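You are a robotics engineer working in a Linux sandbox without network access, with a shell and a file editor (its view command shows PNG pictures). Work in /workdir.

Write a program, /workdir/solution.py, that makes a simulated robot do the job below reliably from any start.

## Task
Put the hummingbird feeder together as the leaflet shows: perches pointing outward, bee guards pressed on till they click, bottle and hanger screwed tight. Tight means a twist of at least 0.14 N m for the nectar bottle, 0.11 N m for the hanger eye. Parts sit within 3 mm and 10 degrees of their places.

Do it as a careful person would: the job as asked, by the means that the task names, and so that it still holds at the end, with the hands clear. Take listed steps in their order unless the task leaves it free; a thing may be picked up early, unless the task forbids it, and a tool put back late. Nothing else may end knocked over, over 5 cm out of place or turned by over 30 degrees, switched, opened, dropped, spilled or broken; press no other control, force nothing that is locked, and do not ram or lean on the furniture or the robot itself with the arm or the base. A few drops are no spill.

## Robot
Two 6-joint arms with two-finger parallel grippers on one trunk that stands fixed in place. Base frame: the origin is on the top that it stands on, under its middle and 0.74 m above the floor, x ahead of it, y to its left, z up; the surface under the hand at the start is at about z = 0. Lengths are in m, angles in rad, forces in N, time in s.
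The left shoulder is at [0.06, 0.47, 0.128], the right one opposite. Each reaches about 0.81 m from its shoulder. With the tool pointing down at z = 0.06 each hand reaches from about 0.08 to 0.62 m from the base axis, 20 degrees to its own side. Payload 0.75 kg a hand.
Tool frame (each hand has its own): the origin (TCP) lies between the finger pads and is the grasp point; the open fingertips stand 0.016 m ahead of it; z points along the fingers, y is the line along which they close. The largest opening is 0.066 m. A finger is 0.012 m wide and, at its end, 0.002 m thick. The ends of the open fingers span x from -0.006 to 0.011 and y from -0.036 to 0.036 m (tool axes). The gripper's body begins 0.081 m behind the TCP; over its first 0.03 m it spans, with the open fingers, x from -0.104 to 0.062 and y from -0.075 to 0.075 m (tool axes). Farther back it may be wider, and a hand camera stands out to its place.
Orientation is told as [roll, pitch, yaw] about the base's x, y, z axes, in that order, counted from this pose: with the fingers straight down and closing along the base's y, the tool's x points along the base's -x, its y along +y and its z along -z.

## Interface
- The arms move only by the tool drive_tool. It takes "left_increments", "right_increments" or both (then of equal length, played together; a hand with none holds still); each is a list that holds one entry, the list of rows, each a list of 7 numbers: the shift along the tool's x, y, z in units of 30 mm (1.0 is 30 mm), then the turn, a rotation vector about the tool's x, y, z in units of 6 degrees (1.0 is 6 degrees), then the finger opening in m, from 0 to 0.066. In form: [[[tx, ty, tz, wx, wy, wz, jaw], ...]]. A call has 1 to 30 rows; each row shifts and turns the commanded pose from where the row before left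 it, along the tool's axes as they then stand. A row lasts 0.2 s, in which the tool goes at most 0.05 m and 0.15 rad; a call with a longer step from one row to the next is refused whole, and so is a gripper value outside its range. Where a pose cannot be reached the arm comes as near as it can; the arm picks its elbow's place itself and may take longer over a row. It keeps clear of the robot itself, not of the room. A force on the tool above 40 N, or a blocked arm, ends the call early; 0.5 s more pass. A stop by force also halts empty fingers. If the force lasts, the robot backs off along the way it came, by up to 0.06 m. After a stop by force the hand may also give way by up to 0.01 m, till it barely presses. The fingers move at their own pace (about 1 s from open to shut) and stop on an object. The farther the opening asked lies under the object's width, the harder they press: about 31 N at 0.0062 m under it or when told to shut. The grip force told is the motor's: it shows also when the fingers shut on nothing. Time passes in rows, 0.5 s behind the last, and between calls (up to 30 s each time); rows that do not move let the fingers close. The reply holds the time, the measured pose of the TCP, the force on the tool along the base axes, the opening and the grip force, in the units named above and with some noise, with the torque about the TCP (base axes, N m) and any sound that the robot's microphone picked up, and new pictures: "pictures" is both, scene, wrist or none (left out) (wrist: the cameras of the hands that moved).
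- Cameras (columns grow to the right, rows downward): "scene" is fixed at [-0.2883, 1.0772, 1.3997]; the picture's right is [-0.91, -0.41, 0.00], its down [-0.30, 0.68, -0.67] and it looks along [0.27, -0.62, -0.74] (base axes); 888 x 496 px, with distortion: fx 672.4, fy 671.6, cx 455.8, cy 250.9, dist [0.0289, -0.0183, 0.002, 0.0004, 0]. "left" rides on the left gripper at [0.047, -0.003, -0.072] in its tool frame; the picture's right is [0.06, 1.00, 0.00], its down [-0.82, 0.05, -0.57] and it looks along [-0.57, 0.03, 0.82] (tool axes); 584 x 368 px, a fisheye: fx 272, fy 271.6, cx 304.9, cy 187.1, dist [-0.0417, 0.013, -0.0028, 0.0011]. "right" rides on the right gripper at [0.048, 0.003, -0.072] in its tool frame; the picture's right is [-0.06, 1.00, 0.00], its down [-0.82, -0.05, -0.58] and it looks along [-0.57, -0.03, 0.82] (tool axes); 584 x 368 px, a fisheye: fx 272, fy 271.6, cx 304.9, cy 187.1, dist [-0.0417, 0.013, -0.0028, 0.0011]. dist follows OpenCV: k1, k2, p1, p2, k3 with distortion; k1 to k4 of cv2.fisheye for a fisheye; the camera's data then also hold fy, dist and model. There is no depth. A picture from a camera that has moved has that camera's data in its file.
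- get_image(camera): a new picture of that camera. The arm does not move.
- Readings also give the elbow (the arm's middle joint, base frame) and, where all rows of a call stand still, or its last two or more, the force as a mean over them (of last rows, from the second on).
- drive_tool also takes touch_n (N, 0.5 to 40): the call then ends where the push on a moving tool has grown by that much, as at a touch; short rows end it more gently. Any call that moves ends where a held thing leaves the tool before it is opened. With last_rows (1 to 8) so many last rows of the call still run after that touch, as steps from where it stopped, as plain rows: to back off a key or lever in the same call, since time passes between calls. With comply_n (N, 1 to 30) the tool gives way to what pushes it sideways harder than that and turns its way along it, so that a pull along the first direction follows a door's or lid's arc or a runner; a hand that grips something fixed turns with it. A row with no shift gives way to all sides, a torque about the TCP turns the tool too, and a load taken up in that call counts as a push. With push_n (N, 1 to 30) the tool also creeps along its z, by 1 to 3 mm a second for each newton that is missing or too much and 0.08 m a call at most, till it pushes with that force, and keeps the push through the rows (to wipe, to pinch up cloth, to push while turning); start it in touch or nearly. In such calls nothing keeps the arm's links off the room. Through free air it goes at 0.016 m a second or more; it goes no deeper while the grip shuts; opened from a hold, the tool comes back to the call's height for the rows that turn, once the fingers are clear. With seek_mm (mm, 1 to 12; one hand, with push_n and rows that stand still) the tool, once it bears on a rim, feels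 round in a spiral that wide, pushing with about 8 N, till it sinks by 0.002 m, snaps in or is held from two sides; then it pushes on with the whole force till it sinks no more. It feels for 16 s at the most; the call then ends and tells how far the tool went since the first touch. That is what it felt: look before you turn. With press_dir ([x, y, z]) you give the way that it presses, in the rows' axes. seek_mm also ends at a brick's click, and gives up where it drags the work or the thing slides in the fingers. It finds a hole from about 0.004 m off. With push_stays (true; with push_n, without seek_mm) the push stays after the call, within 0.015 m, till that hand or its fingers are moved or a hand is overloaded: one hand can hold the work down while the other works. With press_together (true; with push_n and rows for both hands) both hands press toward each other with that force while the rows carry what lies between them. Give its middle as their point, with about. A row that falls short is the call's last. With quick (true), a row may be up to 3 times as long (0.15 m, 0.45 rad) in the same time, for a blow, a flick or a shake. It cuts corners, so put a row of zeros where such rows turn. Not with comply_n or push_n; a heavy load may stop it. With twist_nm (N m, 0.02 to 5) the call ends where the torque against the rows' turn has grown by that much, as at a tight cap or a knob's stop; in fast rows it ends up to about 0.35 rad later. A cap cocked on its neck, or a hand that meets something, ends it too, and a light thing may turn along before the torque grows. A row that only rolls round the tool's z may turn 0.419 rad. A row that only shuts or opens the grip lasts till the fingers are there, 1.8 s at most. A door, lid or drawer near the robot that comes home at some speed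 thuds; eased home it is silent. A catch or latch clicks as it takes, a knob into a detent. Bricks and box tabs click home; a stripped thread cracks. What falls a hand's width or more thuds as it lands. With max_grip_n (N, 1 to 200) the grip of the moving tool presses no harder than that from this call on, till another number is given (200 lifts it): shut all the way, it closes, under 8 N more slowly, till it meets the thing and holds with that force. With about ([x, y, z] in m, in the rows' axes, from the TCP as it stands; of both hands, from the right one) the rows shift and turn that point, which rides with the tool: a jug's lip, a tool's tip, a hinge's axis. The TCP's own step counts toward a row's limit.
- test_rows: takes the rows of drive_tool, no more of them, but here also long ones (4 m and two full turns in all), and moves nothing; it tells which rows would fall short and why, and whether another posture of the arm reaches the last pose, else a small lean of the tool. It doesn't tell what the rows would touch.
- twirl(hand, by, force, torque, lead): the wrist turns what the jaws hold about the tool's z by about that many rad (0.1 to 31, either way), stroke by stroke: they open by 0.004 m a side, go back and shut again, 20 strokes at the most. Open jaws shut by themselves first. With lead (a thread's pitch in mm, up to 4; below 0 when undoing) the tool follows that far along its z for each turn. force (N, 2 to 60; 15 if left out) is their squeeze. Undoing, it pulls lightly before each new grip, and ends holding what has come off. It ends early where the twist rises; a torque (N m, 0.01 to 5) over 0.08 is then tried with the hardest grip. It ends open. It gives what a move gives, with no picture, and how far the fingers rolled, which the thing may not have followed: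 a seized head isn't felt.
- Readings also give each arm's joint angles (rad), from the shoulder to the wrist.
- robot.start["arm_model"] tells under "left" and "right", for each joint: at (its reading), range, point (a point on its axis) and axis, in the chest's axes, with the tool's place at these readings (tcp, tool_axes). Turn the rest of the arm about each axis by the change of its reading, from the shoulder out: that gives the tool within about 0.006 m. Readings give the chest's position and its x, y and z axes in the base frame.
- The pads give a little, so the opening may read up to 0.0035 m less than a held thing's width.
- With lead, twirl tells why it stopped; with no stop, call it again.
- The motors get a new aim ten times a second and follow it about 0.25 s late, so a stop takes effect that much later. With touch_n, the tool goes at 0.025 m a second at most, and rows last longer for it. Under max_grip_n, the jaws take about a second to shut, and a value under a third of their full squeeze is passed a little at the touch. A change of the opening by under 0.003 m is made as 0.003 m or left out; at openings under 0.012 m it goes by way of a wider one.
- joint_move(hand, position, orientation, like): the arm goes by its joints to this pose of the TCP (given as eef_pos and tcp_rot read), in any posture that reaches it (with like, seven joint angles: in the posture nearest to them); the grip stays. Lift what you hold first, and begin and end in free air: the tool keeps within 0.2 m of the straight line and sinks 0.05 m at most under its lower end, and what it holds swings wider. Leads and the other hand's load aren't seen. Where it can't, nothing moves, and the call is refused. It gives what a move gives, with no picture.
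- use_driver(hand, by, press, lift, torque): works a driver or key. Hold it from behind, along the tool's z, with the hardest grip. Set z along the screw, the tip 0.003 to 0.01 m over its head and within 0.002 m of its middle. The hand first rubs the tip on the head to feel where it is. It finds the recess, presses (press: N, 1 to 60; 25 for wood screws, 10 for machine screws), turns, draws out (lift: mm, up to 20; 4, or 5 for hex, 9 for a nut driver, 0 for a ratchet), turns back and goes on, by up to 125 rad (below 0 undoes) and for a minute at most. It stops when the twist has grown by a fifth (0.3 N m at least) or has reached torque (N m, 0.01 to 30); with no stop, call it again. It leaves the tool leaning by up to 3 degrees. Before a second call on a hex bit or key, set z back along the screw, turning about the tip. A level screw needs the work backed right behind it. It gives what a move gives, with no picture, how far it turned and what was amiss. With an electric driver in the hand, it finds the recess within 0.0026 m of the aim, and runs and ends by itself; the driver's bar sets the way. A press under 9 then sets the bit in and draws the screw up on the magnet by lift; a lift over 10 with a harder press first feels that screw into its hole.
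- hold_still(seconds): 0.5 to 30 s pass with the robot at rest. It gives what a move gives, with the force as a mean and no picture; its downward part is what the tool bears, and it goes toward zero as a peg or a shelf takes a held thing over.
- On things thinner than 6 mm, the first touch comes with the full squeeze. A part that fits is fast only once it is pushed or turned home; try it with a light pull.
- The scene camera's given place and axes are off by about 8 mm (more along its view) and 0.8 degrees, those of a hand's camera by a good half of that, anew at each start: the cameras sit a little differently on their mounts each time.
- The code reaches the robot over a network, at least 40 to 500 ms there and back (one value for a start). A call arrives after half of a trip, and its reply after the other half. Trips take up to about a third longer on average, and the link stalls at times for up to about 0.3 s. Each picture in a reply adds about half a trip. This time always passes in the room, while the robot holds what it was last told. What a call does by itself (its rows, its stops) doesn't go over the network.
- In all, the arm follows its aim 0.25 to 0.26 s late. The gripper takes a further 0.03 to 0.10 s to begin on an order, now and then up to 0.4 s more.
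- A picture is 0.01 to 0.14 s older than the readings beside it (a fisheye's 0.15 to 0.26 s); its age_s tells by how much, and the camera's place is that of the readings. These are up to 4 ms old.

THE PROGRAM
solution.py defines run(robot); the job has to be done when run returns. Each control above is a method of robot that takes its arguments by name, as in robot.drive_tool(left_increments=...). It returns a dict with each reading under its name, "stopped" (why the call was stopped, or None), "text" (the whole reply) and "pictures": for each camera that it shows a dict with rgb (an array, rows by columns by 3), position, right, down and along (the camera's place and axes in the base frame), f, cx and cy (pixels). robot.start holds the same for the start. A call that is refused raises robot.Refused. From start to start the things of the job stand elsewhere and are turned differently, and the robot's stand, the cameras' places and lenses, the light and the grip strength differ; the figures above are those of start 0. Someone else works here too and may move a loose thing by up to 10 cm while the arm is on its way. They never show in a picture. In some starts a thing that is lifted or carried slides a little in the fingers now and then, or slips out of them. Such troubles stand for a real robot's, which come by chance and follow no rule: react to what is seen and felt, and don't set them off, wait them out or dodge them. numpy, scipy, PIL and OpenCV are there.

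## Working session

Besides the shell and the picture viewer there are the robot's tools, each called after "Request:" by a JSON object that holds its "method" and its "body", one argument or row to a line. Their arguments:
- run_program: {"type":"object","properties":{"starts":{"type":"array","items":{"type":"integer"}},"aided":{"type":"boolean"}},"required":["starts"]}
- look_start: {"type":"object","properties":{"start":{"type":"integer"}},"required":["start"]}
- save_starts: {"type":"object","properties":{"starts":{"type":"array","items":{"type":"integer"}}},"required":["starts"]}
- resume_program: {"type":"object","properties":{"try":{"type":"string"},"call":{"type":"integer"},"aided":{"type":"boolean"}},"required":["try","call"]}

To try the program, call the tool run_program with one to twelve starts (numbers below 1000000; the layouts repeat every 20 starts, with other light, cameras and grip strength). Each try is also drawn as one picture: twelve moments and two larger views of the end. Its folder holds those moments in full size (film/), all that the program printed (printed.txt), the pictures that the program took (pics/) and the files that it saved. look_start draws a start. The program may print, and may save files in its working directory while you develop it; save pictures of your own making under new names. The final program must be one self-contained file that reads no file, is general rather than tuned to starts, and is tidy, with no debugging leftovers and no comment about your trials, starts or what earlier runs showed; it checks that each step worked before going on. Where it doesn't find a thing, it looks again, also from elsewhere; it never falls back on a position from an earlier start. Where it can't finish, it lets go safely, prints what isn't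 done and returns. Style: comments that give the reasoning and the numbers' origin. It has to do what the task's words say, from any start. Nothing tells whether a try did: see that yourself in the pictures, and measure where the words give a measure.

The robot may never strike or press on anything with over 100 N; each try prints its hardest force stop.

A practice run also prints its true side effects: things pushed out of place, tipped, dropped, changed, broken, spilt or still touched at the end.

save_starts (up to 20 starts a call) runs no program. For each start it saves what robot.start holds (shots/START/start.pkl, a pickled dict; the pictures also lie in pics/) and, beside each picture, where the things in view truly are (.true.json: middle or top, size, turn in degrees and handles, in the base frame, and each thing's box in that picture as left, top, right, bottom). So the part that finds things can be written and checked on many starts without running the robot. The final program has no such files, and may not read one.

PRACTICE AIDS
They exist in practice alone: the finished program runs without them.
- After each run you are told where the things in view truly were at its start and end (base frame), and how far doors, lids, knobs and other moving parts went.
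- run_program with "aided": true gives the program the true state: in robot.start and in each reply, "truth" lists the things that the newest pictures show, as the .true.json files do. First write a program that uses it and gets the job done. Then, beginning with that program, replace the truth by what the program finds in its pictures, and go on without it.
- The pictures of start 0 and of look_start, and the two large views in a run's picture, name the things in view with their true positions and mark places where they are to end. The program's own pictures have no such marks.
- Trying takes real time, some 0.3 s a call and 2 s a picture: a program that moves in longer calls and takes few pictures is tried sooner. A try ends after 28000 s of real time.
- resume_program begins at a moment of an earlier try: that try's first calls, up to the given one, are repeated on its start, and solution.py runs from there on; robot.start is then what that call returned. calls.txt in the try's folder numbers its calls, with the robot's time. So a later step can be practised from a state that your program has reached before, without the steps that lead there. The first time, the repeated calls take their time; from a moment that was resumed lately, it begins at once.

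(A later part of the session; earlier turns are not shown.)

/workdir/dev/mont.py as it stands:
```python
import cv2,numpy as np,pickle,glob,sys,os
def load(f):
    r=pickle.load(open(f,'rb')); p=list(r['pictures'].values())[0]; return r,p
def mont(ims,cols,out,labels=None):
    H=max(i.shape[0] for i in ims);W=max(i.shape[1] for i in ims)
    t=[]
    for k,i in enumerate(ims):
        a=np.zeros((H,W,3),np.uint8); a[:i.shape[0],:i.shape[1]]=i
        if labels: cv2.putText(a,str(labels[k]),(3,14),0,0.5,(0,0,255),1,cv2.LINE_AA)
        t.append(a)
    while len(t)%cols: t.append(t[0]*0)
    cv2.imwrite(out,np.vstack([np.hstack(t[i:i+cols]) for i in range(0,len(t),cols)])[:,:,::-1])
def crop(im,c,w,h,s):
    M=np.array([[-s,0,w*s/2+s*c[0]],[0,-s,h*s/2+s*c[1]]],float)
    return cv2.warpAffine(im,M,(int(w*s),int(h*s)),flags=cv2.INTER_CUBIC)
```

Request:
{"method": "run_program", "body": {
  "starts": [112,113,114,115,116,117,118,119,120,121,122,123]
}}

```text
start 112: the program ran to its end; ended at 1930 s after 1008 calls; force stops 0; side effects: none; picture: runs/037_start112/film.png
truly, at the start (base frame, m): feeder basin middle [0.347, 0.04, 0.023], turned -17.0 degrees; feeder flower middle [0.454, 0.219, 0.005], turned -129.0 degrees; feeder perch middle [0.211, 0.46, 0.007], turned 90.0 degrees; feeder flower middle [0.164, 0.151, 0.005], turned -72.0 degrees; feeder perch middle [0.353, 0.453, 0.007], turned -178.0 degrees; feeder flower middle [0.192, 0.35, 0.005], turned 49.0 degrees; feeder perch middle [0.306, 0.356, 0.007], turned -39.0 degrees; feeder flower middle [0.431, 0.364, 0.005], turned 161.0 degrees; feeder perch middle [0.133, 0.087, 0.007], turned 104.0 degrees; ant moat middle [0.405, -0.136, 0.012], turned -10.0 degrees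; bee guard middle [0.53, -0.343, 0.008], turned -124.0 degrees; bee guard middle [0.466, -0.381, 0.008], turned 71.0 degrees; bee guard middle [0.381, -0.455, 0.008], turned 154.0 degrees; bee guard middle [0.176, -0.286, 0.008], turned -39.0 degrees; nectar bottle middle [0.468, -0.28, 0.028], turned -95.0 degrees; hanger eye middle [0.13, -0.182, 0.007], turned -49.0 degrees
truly, at the end (base frame, m): feeder basin middle [0.198, -0.023, 0.023], turned -63.0 degrees; feeder flower middle [0.156, -0.044, 0.033], turned 157.0 degrees; feeder perch middle [0.239, -0.105, 0.011], turned -63.0 degrees; feeder flower middle [0.218, -0.064, 0.033], turned -172.0 degrees; feeder perch middle [0.156, 0.059, 0.011], turned 117.0 degrees; feeder flower middle [0.176, 0.018, 0.033], turned -15.0 degrees; feeder perch middle [0.28, 0.018, 0.011], turned 27.0 degrees; feeder flower middle [0.238, -0.002, 0.033], turned 98.0 degrees; feeder perch middle [0.115, -0.064, 0.011], turned -153.0 degrees; ant moat middle [0.197, -0.023, 0.174], turned -12.0 degrees; bee guard middle [0.239, -0.003, 0.041], turned -85.0 degrees; bee guard middle [0.156, -0.044, 0.041], turned 127.0 degrees; bee guard middle [0.218, -0.064, 0.041], turned -142.0 degrees; bee guard middle [0.177, 0.018, 0.041], turned -92.0 degrees; nectar bottle middle [0.198, -0.023, 0.114], turned -15.0 degrees; hanger eye middle [0.198, -0.023, 0.208], turned 16.0 degrees
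Trying again: no way to take the perch
Trying again: no way to take the perch
Trying again: the perch is not between the fingers
The nectar bottle is tight at 0.32 N m.
The hanger eye is tight at 0.33 N m.
The feeder is together.

start 113: the program ran to its end; ended at 2351 s after 1119 calls; force stops 0; side effects: none; picture: runs/037_start113/film.png
truly, at the start (base frame, m): feeder basin middle [0.42, -0.033, 0.023], turned 66.0 degrees; feeder flower middle [0.433, 0.195, 0.005], turned 120.0 degrees; feeder perch middle [0.208, 0.439, 0.007], turned -68.0 degrees; feeder flower middle [0.065, 0.061, 0.005], turned -22.0 degrees; feeder perch middle [0.393, 0.363, 0.007], turned 82.0 degrees; feeder flower middle [0.137, 0.095, 0.005], turned 75.0 degrees; feeder perch middle [0.44, 0.121, 0.007], turned 0.0 degrees; feeder flower middle [0.091, 0.299, 0.005], turned 54.0 degrees; feeder perch middle [0.309, 0.396, 0.007], turned -135.0 degrees; ant moat middle [0.329, -0.227, 0.012], turned -145.0 degrees; bee guard middle [0.212, -0.046, 0.008], turned 68.0 degrees; bee guard middle [0.266, 0.069, 0.008], turned 0.0 degrees; bee guard middle [0.202, -0.278, 0.008], turned -134.0 degrees; bee guard middle [0.393, -0.23, 0.008], turned -143.0 degrees; nectar bottle middle [0.439, -0.415, 0.028], turned -65.0 degrees; hanger eye middle [0.083, -0.139, 0.007], turned 38.0 degrees
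truly, at the end (base frame, m): feeder basin middle [0.2, -0.015, 0.023], turned 122.0 degrees; feeder flower middle [0.239, 0.01, 0.033], turned 42.0 degrees; feeder perch middle [0.248, -0.093, 0.011], turned -58.0 degrees; feeder flower middle [0.224, -0.054, 0.033], turned -28.0 degrees; feeder perch middle [0.277, 0.034, 0.012], turned 32.0 degrees; feeder flower middle [0.161, -0.04, 0.033], turned 42.0 degrees; feeder perch middle [0.122, -0.064, 0.011], turned -148.0 degrees; feeder flower middle [0.175, 0.024, 0.033], turned 52.0 degrees; feeder perch middle [0.151, 0.063, 0.011], turned 122.0 degrees; ant moat middle [0.199, -0.015, 0.174], turned -121.0 degrees; bee guard middle [0.175, 0.024, 0.041], turned 61.0 degrees; bee guard middle [0.239, 0.009, 0.041], turned -20.0 degrees; bee guard middle [0.161, -0.039, 0.041], turned -117.0 degrees; bee guard middle [0.224, -0.054, 0.041], turned -131.0 degrees; nectar bottle middle [0.2, -0.015, 0.114], turned -9.0 degrees; hanger eye middle [0.2, -0.015, 0.208], turned -166.0 degrees
Trying again: the perch is not between the fingers
Trying again: the perch is not between the fingers
The nectar bottle is tight at 0.40 N m.
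The hanger eye is tight at 0.35 N m.
The feeder is together.

start 114: the program ran to its end; ended at 1730 s after 806 calls; force stops 0; side effects: none; picture: runs/037_start114/film.png
truly, at the start (base frame, m): feeder basin middle [0.205, -0.068, 0.023], turned -166.0 degrees; feeder flower middle [0.281, 0.192, 0.005], turned -49.0 degrees; feeder perch middle [0.346, 0.299, 0.007], turned -144.0 degrees; feeder flower middle [0.358, 0.19, 0.005], turned -36.0 degrees; feeder perch middle [0.427, 0.281, 0.007], turned 21.0 degrees; feeder flower middle [0.246, 0.332, 0.005], turned 137.0 degrees; feeder perch middle [0.466, 0.012, 0.007], turned 45.0 degrees; feeder flower middle [0.124, 0.078, 0.005], turned 121.0 degrees; feeder perch middle [0.529, 0.299, 0.007], turned 56.0 degrees; ant moat middle [0.408, 0.092, 0.012], turned -105.0 degrees; bee guard middle [0.42, -0.226, 0.008], turned -84.0 degrees; bee guard middle [0.462, -0.124, 0.008], turned -70.0 degrees; bee guard middle [0.334, -0.243, 0.008], turned -111.0 degrees; bee guard middle [0.35, -0.031, 0.008], turned 94.0 degrees; nectar bottle middle [0.143, -0.254, 0.028], turned -78.0 degrees; hanger eye middle [0.492, -0.237, 0.007], turned -161.0 degrees
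truly, at the end (base frame, m): feeder basin middle [0.191, -0.024, 0.023], turned 106.0 degrees; feeder flower middle [0.235, -0.011, 0.033], turned -54.0 degrees; feeder perch middle [0.165, 0.064, 0.011], turned 106.0 degrees; feeder flower middle [0.147, -0.037, 0.033], turned -94.0 degrees; feeder perch middle [0.103, -0.05, 0.011], turned -164.0 degrees; feeder flower middle [0.178, 0.021, 0.033], turned 99.0 degrees; feeder perch middle [0.217, -0.113, 0.011], turned -74.0 degrees; feeder flower middle [0.204, -0.068, 0.033], turned 56.0 degrees; feeder perch middle [0.279, 0.002, 0.011], turned 16.0 degrees; ant moat middle [0.19, -0.024, 0.174], turned -72.0 degrees; bee guard middle [0.204, -0.068, 0.041], turned -78.0 degrees; bee guard middle [0.235, -0.011, 0.041], turned -60.0 degrees; bee guard middle [0.147, -0.037, 0.041], turned -111.0 degrees; bee guard middle [0.178, 0.02, 0.041], turned 95.0 degrees; nectar bottle middle [0.191, -0.024, 0.114], turned -24.0 degrees; hanger eye middle [0.191, -0.024, 0.208], turned 12.0 degrees
The nectar bottle is tight at 0.50 N m.
The hanger eye is tight at 0.31 N m.
The feeder is together.

start 115: the program ran to its end; ended at 1919 s after 867 calls; force stops 0; side effects: none; picture: runs/037_start115/film.png
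truly, at the start (base frame, m): feeder basin middle [0.15, -0.179, 0.023], turned 22.0 degrees; feeder flower middle [0.58, 0.177, 0.005], turned -78.0 degrees; feeder perch middle [0.241, 0.212, 0.007], turned 98.0 degrees; feeder flower middle [0.323, -0.033, 0.005], turned 10.0 degrees; feeder perch middle [0.439, 0.111, 0.007], turned -179.0 degrees; feeder flower middle [0.326, 0.187, 0.005], turned -162.0 degrees; feeder perch middle [0.495, 0.046, 0.007], turned -145.0 degrees; feeder flower middle [0.407, 0.037, 0.005], turned -164.0 degrees; feeder perch middle [0.503, -0.161, 0.007], turned 81.0 degrees; ant moat middle [0.405, -0.268, 0.012], turned 59.0 degrees; bee guard middle [0.232, 0.081, 0.008], turned -135.0 degrees; bee guard middle [0.234, -0.499, 0.008], turned -68.0 degrees; bee guard middle [0.357, -0.128, 0.008], turned -165.0 degrees; bee guard middle [0.506, -0.314, 0.008], turned -115.0 degrees; nectar bottle middle [0.367, -0.515, 0.028], turned 138.0 degrees; hanger eye middle [0.53, -0.395, 0.007], turned -163.0 degrees
truly, at the end (base frame, m): feeder basin middle [0.201, -0.015, 0.023], turned 20.0 degrees; feeder flower middle [0.216, -0.059, 0.033], turned -139.0 degrees; feeder perch middle [0.287, 0.016, 0.011], turned 20.0 degrees; feeder flower middle [0.185, 0.028, 0.033], turned 0.0 degrees; feeder perch middle [0.114, -0.047, 0.011], turned -160.0 degrees; feeder flower middle [0.244, 0.0, 0.033], turned 150.0 degrees; feeder perch middle [0.231, -0.102, 0.011], turned -70.0 degrees; feeder flower middle [0.157, -0.032, 0.033], turned 170.0 degrees; feeder perch middle [0.17, 0.071, 0.011], turned 110.0 degrees; ant moat middle [0.201, -0.015, 0.174], turned 95.0 degrees; bee guard middle [0.185, 0.028, 0.041], turned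 179.0 degrees; bee guard middle [0.216, -0.059, 0.041], turned 42.0 degrees; bee guard middle [0.157, -0.031, 0.041], turned -155.0 degrees; bee guard middle [0.244, 0.0, 0.041], turned -81.0 degrees; nectar bottle middle [0.201, -0.015, 0.114], turned -17.0 degrees; hanger eye middle [0.201, -0.015, 0.208], turned -133.0 degrees
The nectar bottle is tight at 0.51 N m.
Trying again: the grip on the hanger eye failed
The hanger eye is tight at 0.26 N m.
The feeder is together.

start 116: the program ran to its end; ended at 2430 s after 970 calls; force stops 0; side effects: none; picture: runs/037_start116/film.png
truly, at the start (base frame, m): feeder basin middle [0.337, -0.09, 0.023], turned -166.0 degrees; feeder flower middle [0.293, 0.144, 0.005], turned -94.0 degrees; feeder perch middle [0.378, 0.212, 0.007], turned 106.0 degrees; feeder flower middle [0.117, 0.316, 0.005], turned -148.0 degrees; feeder perch middle [0.488, 0.208, 0.007], turned 131.0 degrees; feeder flower middle [0.167, -0.033, 0.005], turned -42.0 degrees; feeder perch middle [0.27, 0.073, 0.007], turned 92.0 degrees; feeder flower middle [0.392, 0.397, 0.005], turned -71.0 degrees; feeder perch middle [0.195, 0.208, 0.007], turned 72.0 degrees; ant moat middle [0.46, -0.288, 0.012], turned -10.0 degrees; bee guard middle [0.203, 0.071, 0.008], turned -177.0 degrees; bee guard middle [0.155, -0.348, 0.008], turned -132.0 degrees; bee guard middle [0.317, -0.231, 0.008], turned 91.0 degrees; bee guard middle [0.359, -0.229, 0.008], turned -98.0 degrees; nectar bottle middle [0.399, -0.449, 0.028], turned 90.0 degrees; hanger eye middle [0.144, -0.292, 0.007], turned 13.0 degrees
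truly, at the end (base frame, m): feeder basin middle [0.196, -0.021, 0.023], turned -142.0 degrees; feeder flower middle [0.159, -0.05, 0.033], turned -91.0 degrees; feeder perch middle [0.268, 0.035, 0.011], turned 35.0 degrees; feeder flower middle [0.167, 0.015, 0.033], turned -145.0 degrees; feeder perch middle [0.14, 0.052, 0.011], turned 123.0 degrees; feeder flower middle [0.224, -0.058, 0.033], turned -103.0 degrees; feeder perch middle [0.252, -0.094, 0.011], turned -54.0 degrees; feeder flower middle [0.232, 0.007, 0.033], turned -132.0 degrees; feeder perch middle [0.123, -0.077, 0.011], turned -147.0 degrees; ant moat middle [0.196, -0.021, 0.174], turned 10.0 degrees; bee guard middle [0.232, 0.007, 0.041], turned -174.0 degrees; bee guard middle [0.159, -0.05, 0.041], turned 153.0 degrees; bee guard middle [0.167, 0.015, 0.041], turned 119.0 degrees; bee guard middle [0.224, -0.058, 0.041], turned -86.0 degrees; nectar bottle middle [0.196, -0.021, 0.114], turned -5.0 degrees; hanger eye middle [0.196, -0.021, 0.208], turned 18.0 degrees
The nectar bottle is tight at 0.33 N m.
The hanger eye is tight at 0.26 N m.
The feeder is together.

start 117: the program ran to its end; ended at 1942 s after 852 calls; force stops 0; side effects: none; picture: runs/037_start117/film.png
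truly, at the start (base frame, m): feeder basin middle [0.33, 0.033, 0.023], turned -98.0 degrees; feeder flower middle [0.539, 0.131, 0.005], turned -121.0 degrees; feeder perch middle [0.103, 0.239, 0.007], turned -167.0 degrees; feeder flower middle [0.311, 0.281, 0.005], turned -76.0 degrees; feeder perch middle [0.216, 0.267, 0.007], turned 164.0 degrees; feeder flower middle [0.543, 0.247, 0.005], turned -36.0 degrees; feeder perch middle [0.212, 0.188, 0.007], turned -83.0 degrees; feeder flower middle [0.337, 0.21, 0.005], turned 104.0 degrees; feeder perch middle [0.431, -0.143, 0.007], turned -3.0 degrees; ant moat middle [0.159, -0.343, 0.012], turned 52.0 degrees; bee guard middle [0.506, -0.114, 0.008], turned 47.0 degrees; bee guard middle [0.374, -0.27, 0.008], turned -57.0 degrees; bee guard middle [0.521, -0.396, 0.008], turned 72.0 degrees; bee guard middle [0.236, -0.378, 0.008], turned 15.0 degrees; nectar bottle middle [0.175, -0.225, 0.028], turned 79.0 degrees; hanger eye middle [0.41, -0.344, 0.007], turned -85.0 degrees
truly, at the end (base frame, m): feeder basin middle [0.186, -0.019, 0.023], turned -163.0 degrees; feeder flower middle [0.199, -0.062, 0.033], turned 177.0 degrees; feeder perch middle [0.274, 0.008, 0.011], turned 17.0 degrees; feeder flower middle [0.172, 0.026, 0.033], turned -143.0 degrees; feeder perch middle [0.159, 0.069, 0.011], turned 107.0 degrees; feeder flower middle [0.229, -0.005, 0.033], turned -105.0 degrees; feeder perch middle [0.098, -0.046, 0.011], turned -163.0 degrees; feeder flower middle [0.141, -0.032, 0.033], turned 48.0 degrees; feeder perch middle [0.213, -0.107, 0.011], turned -73.0 degrees; ant moat middle [0.185, -0.019, 0.174], turned -19.0 degrees; bee guard middle [0.23, -0.005, 0.041], turned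 46.0 degrees; bee guard middle [0.172, 0.025, 0.041], turned -42.0 degrees; bee guard middle [0.199, -0.063, 0.041], turned 113.0 degrees; bee guard middle [0.142, -0.032, 0.041], turned 22.0 degrees; nectar bottle middle [0.186, -0.019, 0.114], turned -24.0 degrees; hanger eye middle [0.186, -0.019, 0.208], turned 12.0 degrees
The nectar bottle is tight at 0.36 N m.
The hanger eye is tight at 0.26 N m.
The feeder is together.

start 118: the program ran to its end; ended at 2071 s after 893 calls; force stops 0; side effects: none; picture: runs/037_start118/film.png
truly, at the start (base frame, m): feeder basin middle [0.37, 0.0, 0.023], turned -90.0 degrees; feeder flower middle [0.38, 0.308, 0.005], turned 122.0 degrees; feeder perch middle [0.187, 0.301, 0.007], turned 3.0 degrees; feeder flower middle [0.188, 0.145, 0.005], turned 109.0 degrees; feeder perch middle [0.189, 0.433, 0.007], turned 0.0 degrees; feeder flower middle [0.237, 0.207, 0.005], turned 45.0 degrees; feeder perch middle [0.304, 0.201, 0.007], turned 118.0 degrees; feeder flower middle [0.153, 0.019, 0.005], turned -97.0 degrees; feeder perch middle [0.451, 0.297, 0.007], turned 149.0 degrees; ant moat middle [0.351, -0.165, 0.012], turned 31.0 degrees; bee guard middle [0.361, 0.152, 0.008], turned -59.0 degrees; bee guard middle [0.371, -0.259, 0.008], turned 116.0 degrees; bee guard middle [0.51, 0.097, 0.008], turned -77.0 degrees; bee guard middle [0.434, -0.373, 0.008], turned 157.0 degrees; nectar bottle middle [0.554, -0.272, 0.028], turned -15.0 degrees; hanger eye middle [0.492, -0.136, 0.007], turned -165.0 degrees
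truly, at the end (base frame, m): feeder basin middle [0.182, -0.01, 0.023], turned -171.0 degrees; feeder flower middle [0.174, 0.036, 0.033], turned 26.0 degrees; feeder perch middle [0.168, 0.081, 0.011], turned 99.0 degrees; feeder flower middle [0.136, -0.017, 0.033], turned 59.0 degrees; feeder perch middle [0.273, 0.005, 0.011], turned 9.0 degrees; feeder flower middle [0.227, -0.002, 0.033], turned -40.0 degrees; feeder perch middle [0.197, -0.1, 0.011], turned -81.0 degrees; feeder flower middle [0.189, -0.055, 0.033], turned -130.0 degrees; feeder perch middle [0.092, -0.025, 0.011], turned -171.0 degrees; ant moat middle [0.182, -0.009, 0.174], turned 41.0 degrees; bee guard middle [0.228, -0.002, 0.041], turned -118.0 degrees; bee guard middle [0.137, -0.017, 0.041], turned 123.0 degrees; bee guard middle [0.175, 0.036, 0.041], turned -145.0 degrees; bee guard middle [0.19, -0.055, 0.041], turned 161.0 degrees; nectar bottle middle [0.182, -0.01, 0.114], turned -31.0 degrees; hanger eye middle [0.182, -0.01, 0.208], turned 15.0 degrees
Trying again: the flower is not between the fingers
Trying again: the flower is no longer there
The nectar bottle is tight at 0.52 N m.
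The hanger eye is tight at 0.28 N m.
The feeder is together.

start 119: the program ran to its end; ended at 2173 s after 843 calls; force stops 0; side effects: none; picture: runs/037_start119/film.png
truly, at the start (base frame, m): feeder basin middle [0.463, -0.161, 0.023], turned 90.0 degrees; feeder flower middle [0.207, -0.056, 0.005], turned 19.0 degrees; feeder perch middle [0.213, 0.078, 0.007], turned 106.0 degrees; feeder flower middle [0.399, 0.234, 0.005], turned 67.0 degrees; feeder perch middle [0.366, 0.33, 0.007], turned -44.0 degrees; feeder flower middle [0.318, -0.153, 0.005], turned 148.0 degrees; feeder perch middle [0.232, 0.194, 0.007], turned 65.0 degrees; feeder flower middle [0.132, 0.271, 0.005], turned -27.0 degrees; feeder perch middle [0.423, 0.096, 0.007], turned -131.0 degrees; ant moat middle [0.542, -0.347, 0.012], turned 37.0 degrees; bee guard middle [0.266, -0.341, 0.008], turned -154.0 degrees; bee guard middle [0.504, -0.275, 0.008], turned 137.0 degrees; bee guard middle [0.303, -0.373, 0.008], turned -5.0 degrees; bee guard middle [0.456, -0.296, 0.008], turned -78.0 degrees; nectar bottle middle [0.421, -0.457, 0.027], turned -29.0 degrees; hanger eye middle [0.31, -0.242, 0.007], turned 96.0 degrees
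truly, at the end (base frame, m): feeder basin middle [0.192, -0.026, 0.023], turned 107.0 degrees; feeder flower middle [0.148, -0.039, 0.033], turned 9.0 degrees; feeder perch middle [0.165, 0.062, 0.011], turned 107.0 degrees; feeder flower middle [0.236, -0.012, 0.033], turned -31.0 degrees; feeder perch middle [0.105, -0.054, 0.011], turned -163.0 degrees; feeder flower middle [0.206, -0.07, 0.033], turned 158.0 degrees; feeder perch middle [0.28, 0.002, 0.011], turned 17.0 degrees; feeder flower middle [0.178, 0.019, 0.033], turned -41.0 degrees; feeder perch middle [0.22, -0.114, 0.011], turned -73.0 degrees; ant moat middle [0.192, -0.026, 0.174], turned 84.0 degrees; bee guard middle [0.206, -0.07, 0.041], turned 178.0 degrees; bee guard middle [0.178, 0.018, 0.041], turned 145.0 degrees; bee guard middle [0.148, -0.04, 0.041], turned 29.0 degrees; bee guard middle [0.236, -0.012, 0.041], turned -32.0 degrees; nectar bottle middle [0.192, -0.026, 0.114], turned -96.0 degrees; hanger eye middle [0.192, -0.026, 0.208], turned 40.0 degrees
The nectar bottle is tight at 0.56 N m.
The hanger eye is tight at 0.28 N m.
The feeder is together.

start 120: the program ran to its end; ended at 2116 s after 886 calls; force stops 0; side effects: none; picture: runs/037_start120/film.png
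truly, at the start (base frame, m): feeder basin middle [0.195, -0.144, 0.023], turned 163.0 degrees; feeder flower middle [0.347, -0.071, 0.005], turned -111.0 degrees; feeder perch middle [0.436, 0.228, 0.007], turned -11.0 degrees; feeder flower middle [0.364, 0.234, 0.005], turned -50.0 degrees; feeder perch middle [0.262, 0.356, 0.007], turned -40.0 degrees; feeder flower middle [0.209, 0.175, 0.005], turned 164.0 degrees; feeder perch middle [0.465, 0.137, 0.007], turned -123.0 degrees; feeder flower middle [0.424, 0.017, 0.005], turned -174.0 degrees; feeder perch middle [0.533, 0.04, 0.007], turned -91.0 degrees; ant moat middle [0.484, -0.1, 0.012], turned 99.0 degrees; bee guard middle [0.452, -0.322, 0.008], turned -113.0 degrees; bee guard middle [0.329, -0.29, 0.008], turned -17.0 degrees; bee guard middle [0.119, -0.281, 0.008], turned -77.0 degrees; bee guard middle [0.601, -0.303, 0.008], turned -107.0 degrees; nectar bottle middle [0.442, -0.268, 0.028], turned -101.0 degrees; hanger eye middle [0.116, -0.333, 0.007], turned 25.0 degrees
truly, at the end (base frame, m): feeder basin middle [0.185, -0.012, 0.023], turned 5.0 degrees; feeder flower middle [0.189, -0.058, 0.033], turned -134.0 degrees; feeder perch middle [0.093, -0.021, 0.011], turned -175.0 degrees; feeder flower middle [0.18, 0.034, 0.033], turned -137.0 degrees; feeder perch middle [0.276, -0.003, 0.011], turned 5.0 degrees; feeder flower middle [0.23, -0.007, 0.033], turned 76.0 degrees; feeder perch middle [0.176, 0.08, 0.011], turned 95.0 degrees; feeder flower middle [0.138, -0.016, 0.033], turned 76.0 degrees; feeder perch middle [0.193, -0.103, 0.011], turned -85.0 degrees; ant moat middle [0.184, -0.012, 0.174], turned 120.0 degrees; bee guard middle [0.189, -0.058, 0.041], turned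 -123.0 degrees; bee guard middle [0.139, -0.016, 0.041], turned -14.0 degrees; bee guard middle [0.18, 0.034, 0.041], turned -70.0 degrees; bee guard middle [0.23, -0.007, 0.041], turned -103.0 degrees; nectar bottle middle [0.185, -0.012, 0.114], turned -37.0 degrees; hanger eye middle [0.185, -0.012, 0.208], turned 14.0 degrees
The nectar bottle is tight at 0.57 N m.
The hanger eye is tight at 0.32 N m.
The feeder is together.

start 121: the program ran to its end; ended at 2203 s after 920 calls; force stops 0; side effects: none; picture: runs/037_start121/film.png
truly, at the start (base frame, m): feeder basin middle [0.363, 0.059, 0.023], turned -4.0 degrees; feeder flower middle [0.348, 0.358, 0.005], turned -146.0 degrees; feeder perch middle [0.474, 0.23, 0.007], turned -147.0 degrees; feeder flower middle [0.27, 0.231, 0.005], turned 33.0 degrees; feeder perch middle [0.221, 0.419, 0.007], turned 115.0 degrees; feeder flower middle [0.409, -0.114, 0.005], turned -7.0 degrees; feeder perch middle [0.591, 0.309, 0.007], turned -138.0 degrees; feeder flower middle [0.218, 0.128, 0.005], turned -43.0 degrees; feeder perch middle [0.506, 0.088, 0.007], turned 71.0 degrees; ant moat middle [0.406, -0.187, 0.012], turned -69.0 degrees; bee guard middle [0.445, -0.301, 0.008], turned -177.0 degrees; bee guard middle [0.471, -0.086, 0.008], turned -141.0 degrees; bee guard middle [0.327, -0.079, 0.008], turned 33.0 degrees; bee guard middle [0.608, -0.238, 0.008], turned -133.0 degrees; nectar bottle middle [0.271, -0.229, 0.028], turned -97.0 degrees; hanger eye middle [0.507, -0.381, 0.007], turned -149.0 degrees
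truly, at the end (base frame, m): feeder basin middle [0.19, -0.03, 0.023], turned -52.0 degrees; feeder flower middle [0.225, -0.001, 0.033], turned 169.0 degrees; feeder perch middle [0.117, -0.086, 0.011], turned -142.0 degrees; feeder flower middle [0.161, 0.006, 0.033], turned 0.0 degrees; feeder perch middle [0.262, 0.027, 0.011], turned 38.0 degrees; feeder flower middle [0.217, -0.066, 0.033], turned -1.0 degrees; feeder perch middle [0.133, 0.043, 0.011], turned 128.0 degrees; feeder flower middle [0.153, -0.058, 0.033], turned -70.0 degrees; feeder perch middle [0.246, -0.102, 0.011], turned -52.0 degrees; ant moat middle [0.19, -0.03, 0.174], turned -62.0 degrees; bee guard middle [0.218, -0.066, 0.041], turned -143.0 degrees; bee guard middle [0.161, 0.007, 0.041], turned -117.0 degrees; bee guard middle [0.153, -0.058, 0.041], turned 43.0 degrees; bee guard middle [0.226, -0.001, 0.041], turned -89.0 degrees; nectar bottle middle [0.19, -0.03, 0.114], turned -5.0 degrees; hanger eye middle [0.19, -0.03, 0.208], turned -164.0 degrees
Trying again: the flower is no longer there
Trying again: the nectar bottle does not go on
The nectar bottle is tight at 0.37 N m.
The hanger eye is tight at 0.29 N m.
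The feeder is together.

start 122: the program ran to its end; ended at 2043 s after 962 calls; force stops 0; side effects: none; picture: runs/037_start122/film.png
truly, at the start (base frame, m): feeder basin middle [0.265, 0.068, 0.023], turned 12.0 degrees; feeder flower middle [0.106, 0.322, 0.005], turned 57.0 degrees; feeder perch middle [0.392, 0.272, 0.007], turned -68.0 degrees; feeder flower middle [0.418, 0.041, 0.005], turned 166.0 degrees; feeder perch middle [0.556, 0.002, 0.007], turned 35.0 degrees; feeder flower middle [0.243, 0.289, 0.005], turned -28.0 degrees; feeder perch middle [0.417, 0.119, 0.007], turned 137.0 degrees; feeder flower middle [0.326, 0.355, 0.005], turned -63.0 degrees; feeder perch middle [0.398, 0.372, 0.007], turned -143.0 degrees; ant moat middle [0.474, -0.404, 0.012], turned 18.0 degrees; bee guard middle [0.423, -0.178, 0.008], turned 165.0 degrees; bee guard middle [0.227, -0.231, 0.008], turned -166.0 degrees; bee guard middle [0.231, -0.073, 0.008], turned -78.0 degrees; bee guard middle [0.124, -0.242, 0.008], turned -167.0 degrees; nectar bottle middle [0.539, -0.24, 0.028], turned -15.0 degrees; hanger eye middle [0.442, -0.031, 0.007], turned -54.0 degrees
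truly, at the end (base frame, m): feeder basin middle [0.196, -0.027, 0.023], turned 12.0 degrees; feeder flower middle [0.24, -0.017, 0.033], turned 23.0 degrees; feeder perch middle [0.286, -0.008, 0.011], turned 12.0 degrees; feeder flower middle [0.205, -0.072, 0.033], turned 113.0 degrees; feeder perch middle [0.215, -0.117, 0.011], turned -78.0 degrees; feeder flower middle [0.15, -0.037, 0.033], turned 4.0 degrees; feeder perch middle [0.106, -0.047, 0.011], turned -168.0 degrees; feeder flower middle [0.186, 0.018, 0.033], turned -148.0 degrees; feeder perch middle [0.177, 0.063, 0.011], turned 102.0 degrees; ant moat middle [0.195, -0.026, 0.174], turned 78.0 degrees; bee guard middle [0.241, -0.018, 0.041], turned 157.0 degrees; bee guard middle [0.205, -0.072, 0.041], turned 170.0 degrees; bee guard middle [0.186, 0.018, 0.041], turned -101.0 degrees; bee guard middle [0.151, -0.037, 0.041], turned 162.0 degrees; nectar bottle middle [0.196, -0.027, 0.114], turned -32.0 degrees; hanger eye middle [0.196, -0.027, 0.208], turned -165.0 degrees
Trying again: the perch is no longer there
The nectar bottle is tight at 0.54 N m.
The hanger eye is tight at 0.35 N m.
The feeder is together.

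start 123: the program ran to its end; ended at 2104 s after 847 calls; force stops 0; side effects: none; picture: runs/037_start123/film.png
truly, at the start (base frame, m): feeder basin middle [0.4, -0.017, 0.023], turned -60.0 degrees; feeder flower middle [0.163, 0.347, 0.005], turned -106.0 degrees; feeder perch middle [0.279, 0.271, 0.007], turned 69.0 degrees; feeder flower middle [0.241, 0.117, 0.005], turned 150.0 degrees; feeder perch middle [0.505, 0.347, 0.007], turned 87.0 degrees; feeder flower middle [0.356, 0.337, 0.005], turned 54.0 degrees; feeder perch middle [0.379, 0.241, 0.007], turned 11.0 degrees; feeder flower middle [0.423, 0.311, 0.005], turned -34.0 degrees; feeder perch middle [0.427, 0.149, 0.007], turned 55.0 degrees; ant moat middle [0.425, -0.355, 0.012], turned -97.0 degrees; bee guard middle [0.463, -0.165, 0.008], turned 74.0 degrees; bee guard middle [0.346, -0.259, 0.008], turned -55.0 degrees; bee guard middle [0.373, -0.189, 0.008], turned 141.0 degrees; bee guard middle [0.526, -0.189, 0.008], turned -7.0 degrees; nectar bottle middle [0.234, -0.156, 0.028], turned 75.0 degrees; hanger eye middle [0.458, -0.268, 0.007], turned -9.0 degrees
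truly, at the end (base frame, m): feeder basin middle [0.188, 0.013, 0.023], turned -92.0 degrees; feeder flower middle [0.19, 0.06, 0.033], turned -162.0 degrees; feeder perch middle [0.191, 0.105, 0.011], turned 88.0 degrees; feeder flower middle [0.186, -0.033, 0.033], turned 99.0 degrees; feeder perch middle [0.28, 0.009, 0.011], turned -3.0 degrees; feeder flower middle [0.234, 0.011, 0.033], turned -52.0 degrees; feeder perch middle [0.096, 0.018, 0.011], turned 173.0 degrees; feeder flower middle [0.141, 0.015, 0.033], turned -132.0 degrees; feeder perch middle [0.183, -0.079, 0.011], turned -95.0 degrees; ant moat middle [0.188, 0.013, 0.174], turned 4.0 degrees; bee guard middle [0.234, 0.011, 0.041], turned 125.0 degrees; bee guard middle [0.142, 0.015, 0.041], turned -66.0 degrees; bee guard middle [0.19, 0.059, 0.041], turned 134.0 degrees; bee guard middle [0.186, -0.033, 0.041], turned -6.0 degrees; nectar bottle middle [0.188, 0.013, 0.114], turned -44.0 degrees; hanger eye middle [0.188, 0.013, 0.208], turned -165.0 degrees
The nectar bottle is tight at 0.55 N m.
The hanger eye is tight at 0.34 N m.
The feeder is together.
```

```bash
cd /workdir && cmp solution.py dev/sol_037.py && echo "solution.py is the version just run" && cat dev/ends.py | head -30 && ls runs/037_start112 && python3 dev/ends.py 037 -5; for r in runs/037_*; do echo $r clicks $(grep -ci click $r/calls.txt) thud $(grep -ci thud $r/calls.txt) crack $(grep -ci crack $r/calls.txt) left $(grep -ci "left the\|leaves\|slip" $r/calls.txt); done; head -5 runs/037_start112/calls.txt | cut -c1-200
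```

```text
solution.py is the version just run
import sys,glob,cv2,json,numpy as np
exec(open('/workdir/dev/mont.py').read())
ims=[];lab=[]
for d in sorted(glob.glob(f'/workdir/runs/{sys.argv[1]}*')):
    fs=sorted(glob.glob(d+'/pics/*.png'),key=lambda f:int(f.split('/')[-1].split('_')[0]))
    for k in map(int,sys.argv[2:]):
        im=cv2.imread(fs[k])[::-1,::-1,::-1][40:368,110:450]; ims.append(np.ascontiguousarray(im)); lab.append(d[-3:]+' '+fs[k].split('/')[-1][:-4])
mont(ims,4,'/workdir/pics/a.png',lab)
calls.txt
film
film.png
pics
printed.txt
solution.py
runs/037_start112 clicks 0 thud 0 crack 0 left 0
runs/037_start113 clicks 0 thud 0 crack 0 left 0
runs/037_start114 clicks 0 thud 0 crack 0 left 0
runs/037_start115 clicks 0 thud 0 crack 0 left 0
runs/037_start116 clicks 0 thud 0 crack 0 left 0
runs/037_start117 clicks 0 thud 0 crack 0 left 0
runs/037_start118 clicks 0 thud 0 crack 0 left 0
runs/037_start119 clicks 0 thud 0 crack 0 left 0
runs/037_start120 clicks 0 thud 0 crack 0 left 0
runs/037_start121 clicks 0 thud 0 crack 0 left 0
runs/037_start122 clicks 0 thud 0 crack 0 left 0
runs/037_start123 clicks 0 thud 0 crack 0 left 0
1 0.8 s joint_move
2 3.7 s drive_tool
3 4.5 s joint_move
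4 8.0 s drive_tool
5 8.9 s joint_move
```

View /workdir/runs/037_start113/film.png

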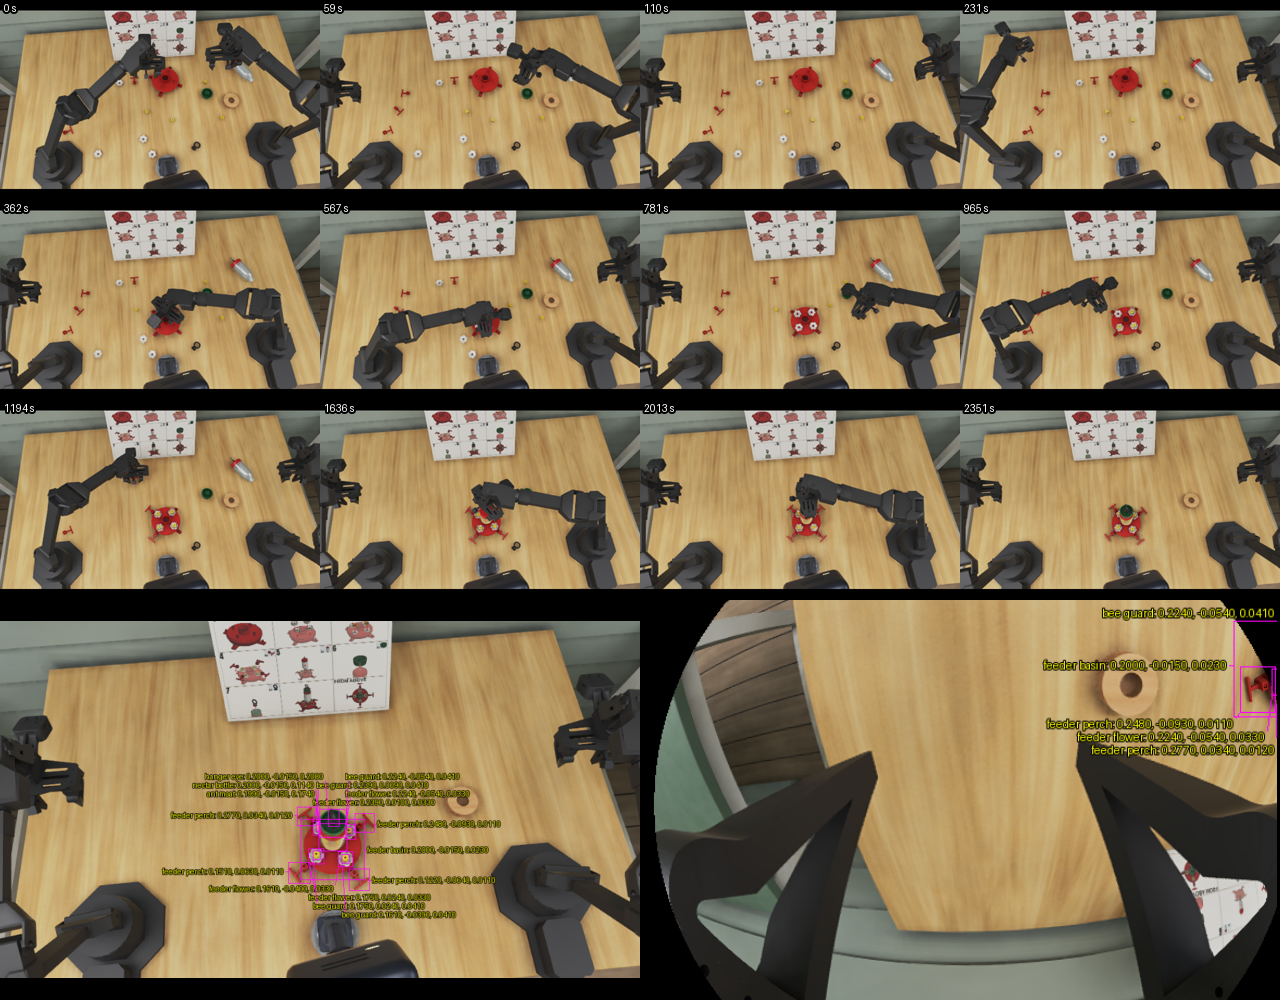

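View /workdir/pics/a.png

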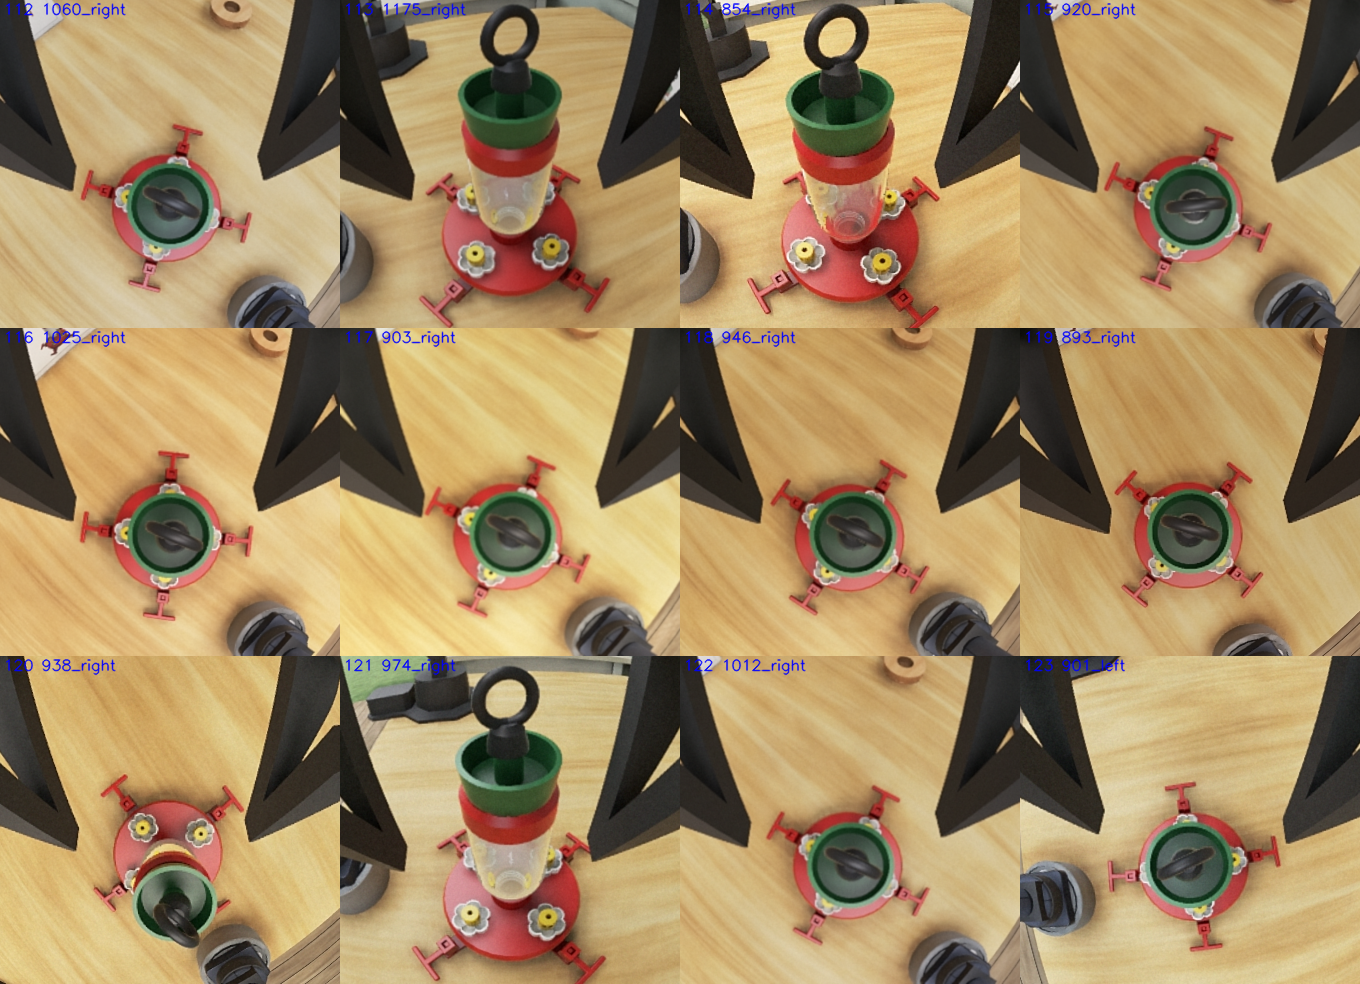

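```bash
cd /workdir && cat dev/pm.py; ls runs/037_start113/pics/*.png | sed 's|.*/||' | sort -n | tail -12 | tr '\n' ' '; echo; tail -30 runs/037_start113/calls.txt | tr '\n' ';'; echo; grep -n "not between the fingers" -B32 -A8 src/80_handling.py | grep -v '#D$' | cut -c1-150
```

```text
# pm.py run first last [scale cols crop]: montage of the program's own pictures
import sys,glob,cv2,numpy as np
exec(open('/workdir/dev/mont.py').read())
run,a,b=sys.argv[1],int(sys.argv[2]),int(sys.argv[3]); sc=float(sys.argv[4]); cols=int(sys.argv[5]); x0,y0,x1,y1=map(int,sys.argv[6].split(','))
n=lambda f:int(f.split('/')[-1].split('_')[0])
fs=[f for f in sorted(glob.glob(f'/workdir/runs/{run}/pics/*.png'),key=n) if a<=n(f)<=b]
mont([cv2.resize(np.ascontiguousarray(cv2.imread(f)[::-1,::-1,::-1][y0:y1,x0:x1]),None,fx=sc,fy=sc,interpolation=cv2.INTER_CUBIC) for f in fs],cols,'/workdir/pics/a.png',[f.split('/')[-1][:-4] for f in fs])
print(len(fs))
1073_right.png 1090_right.png 1106_right.png 1124_right.png 1143_right.png 1161_right.png 1173_right.png 1175_right.png 1177_right.png 1181_left.png 1185_right.png 1187_right.png 
1070 2277.3 s drive_tool;1071 2278.6 s drive_tool;1072 2281.5 s drive_tool;1073 2283.4 s drive_tool;1074 2284.8 s drive_tool;1075 2286.9 s drive_tool;1076 2289.0 s drive_tool;1077 2290.3 s drive_tool;1078 2291.7 s drive_tool;1079 2293.1 s drive_tool;1080 2294.0 s drive_tool;1081 2295.5 s drive_tool;1082 2297.3 s drive_tool;1083 2299.4 s drive_tool;1084 2300.5 s joint_move;1085 2305.3 s drive_tool;1086 2309.8 s joint_move;1087 2313.3 s drive_tool;1088 2314.4 s joint_move;1089 2318.8 s drive_tool;1090 2319.7 s joint_move;1091 2325.2 s drive_tool;1092 2326.4 s joint_move;1093 2330.9 s drive_tool;1094 2331.8 s joint_move;1095 2337.6 s drive_tool;1096 2338.6 s joint_move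;1097 2343.0 s drive_tool;1098 2344.1 s joint_move;1099 2350.6 s drive_tool;
99-            off = untwist(inv(arm.target) @ hover)
100-            if view and thing.view is view and view.hand == arm.hand and norm(off[:3]) < 0.02 and norm(off[3:]) < 0.3:
101-                break
102-            self.park(self.other(arm))
103-            arm.jaw = max(move.opening, min(move.width + 0.03, WIDEST))
104-            view, thing.range = self.travel(arm, hover, look=True), np.inf
105-            self.world.update(view)
107-            if thing not in self.world.things:
108-                raise Trouble(f"the {thing.kind.name} is no longer there")
109-        else:
110-            self.world.forget(thing)
111-            raise Trouble(f"the {thing.kind.name} cannot be made out")
112-        arm.jaw = move.opening
113-        arm.follow(arm.line(shift(z=20 * MM) @ thing.pose @ move.grip))
114-        arm.settle(shift(z=12 * MM) @ thing.pose @ move.grip, within=1.5 * MM)
115-        # Each picture starts from the same guess, lest errors add up.
116-        guess, spread = thing.pose, thing.kind.spread * [0.4, 0.4, 0.5, 1, 1, 0.3]
117-        for _ in range(3):
118-            arm.settle(thing.pose @ move.grip, within=0.7 * move.within[0], tries=3)
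119-            view = arm.follow([], look=True)
120-            others = self.world.before(view, thing.middle, thing.kind.radius, thing)
121-            fit = view.fit(thing.kind.close, guess, spread, others)
122-            if fit.share > thing.kind.share:
123-                thing.local = fit.place
124-            off = apply(inv(view.tool) @ thing.pose @ move.grip, FINGERTIP) - FINGERTIP
126-            if fit.share > thing.kind.share and (np.abs(off) < move.within).all():
127-                break
128-        else:
129-            if fit.share < 0.35 or norm(off) > 4 * MM:
130-                arm.move([0, 0, HOVER])
131:                raise Trouble(f"the {thing.kind.name} is not between the fingers")
132-        arm.set_jaw(move.width - SQUEEZE)
134-        if not arm.gripping or abs(arm.opening + 1.5 * MM - move.width) > 4 * MM:
135-            arm.set_jaw(move.opening)
136-            arm.move([0, 0, HOVER])
137-            raise Trouble(f"the grip on the {thing.kind.name} failed")
138-        # The jaws have pushed the part to their middle.
139-        across = apply(inv(arm.pose) @ thing.pose @ move.grip, FINGERTIP)[1]
```

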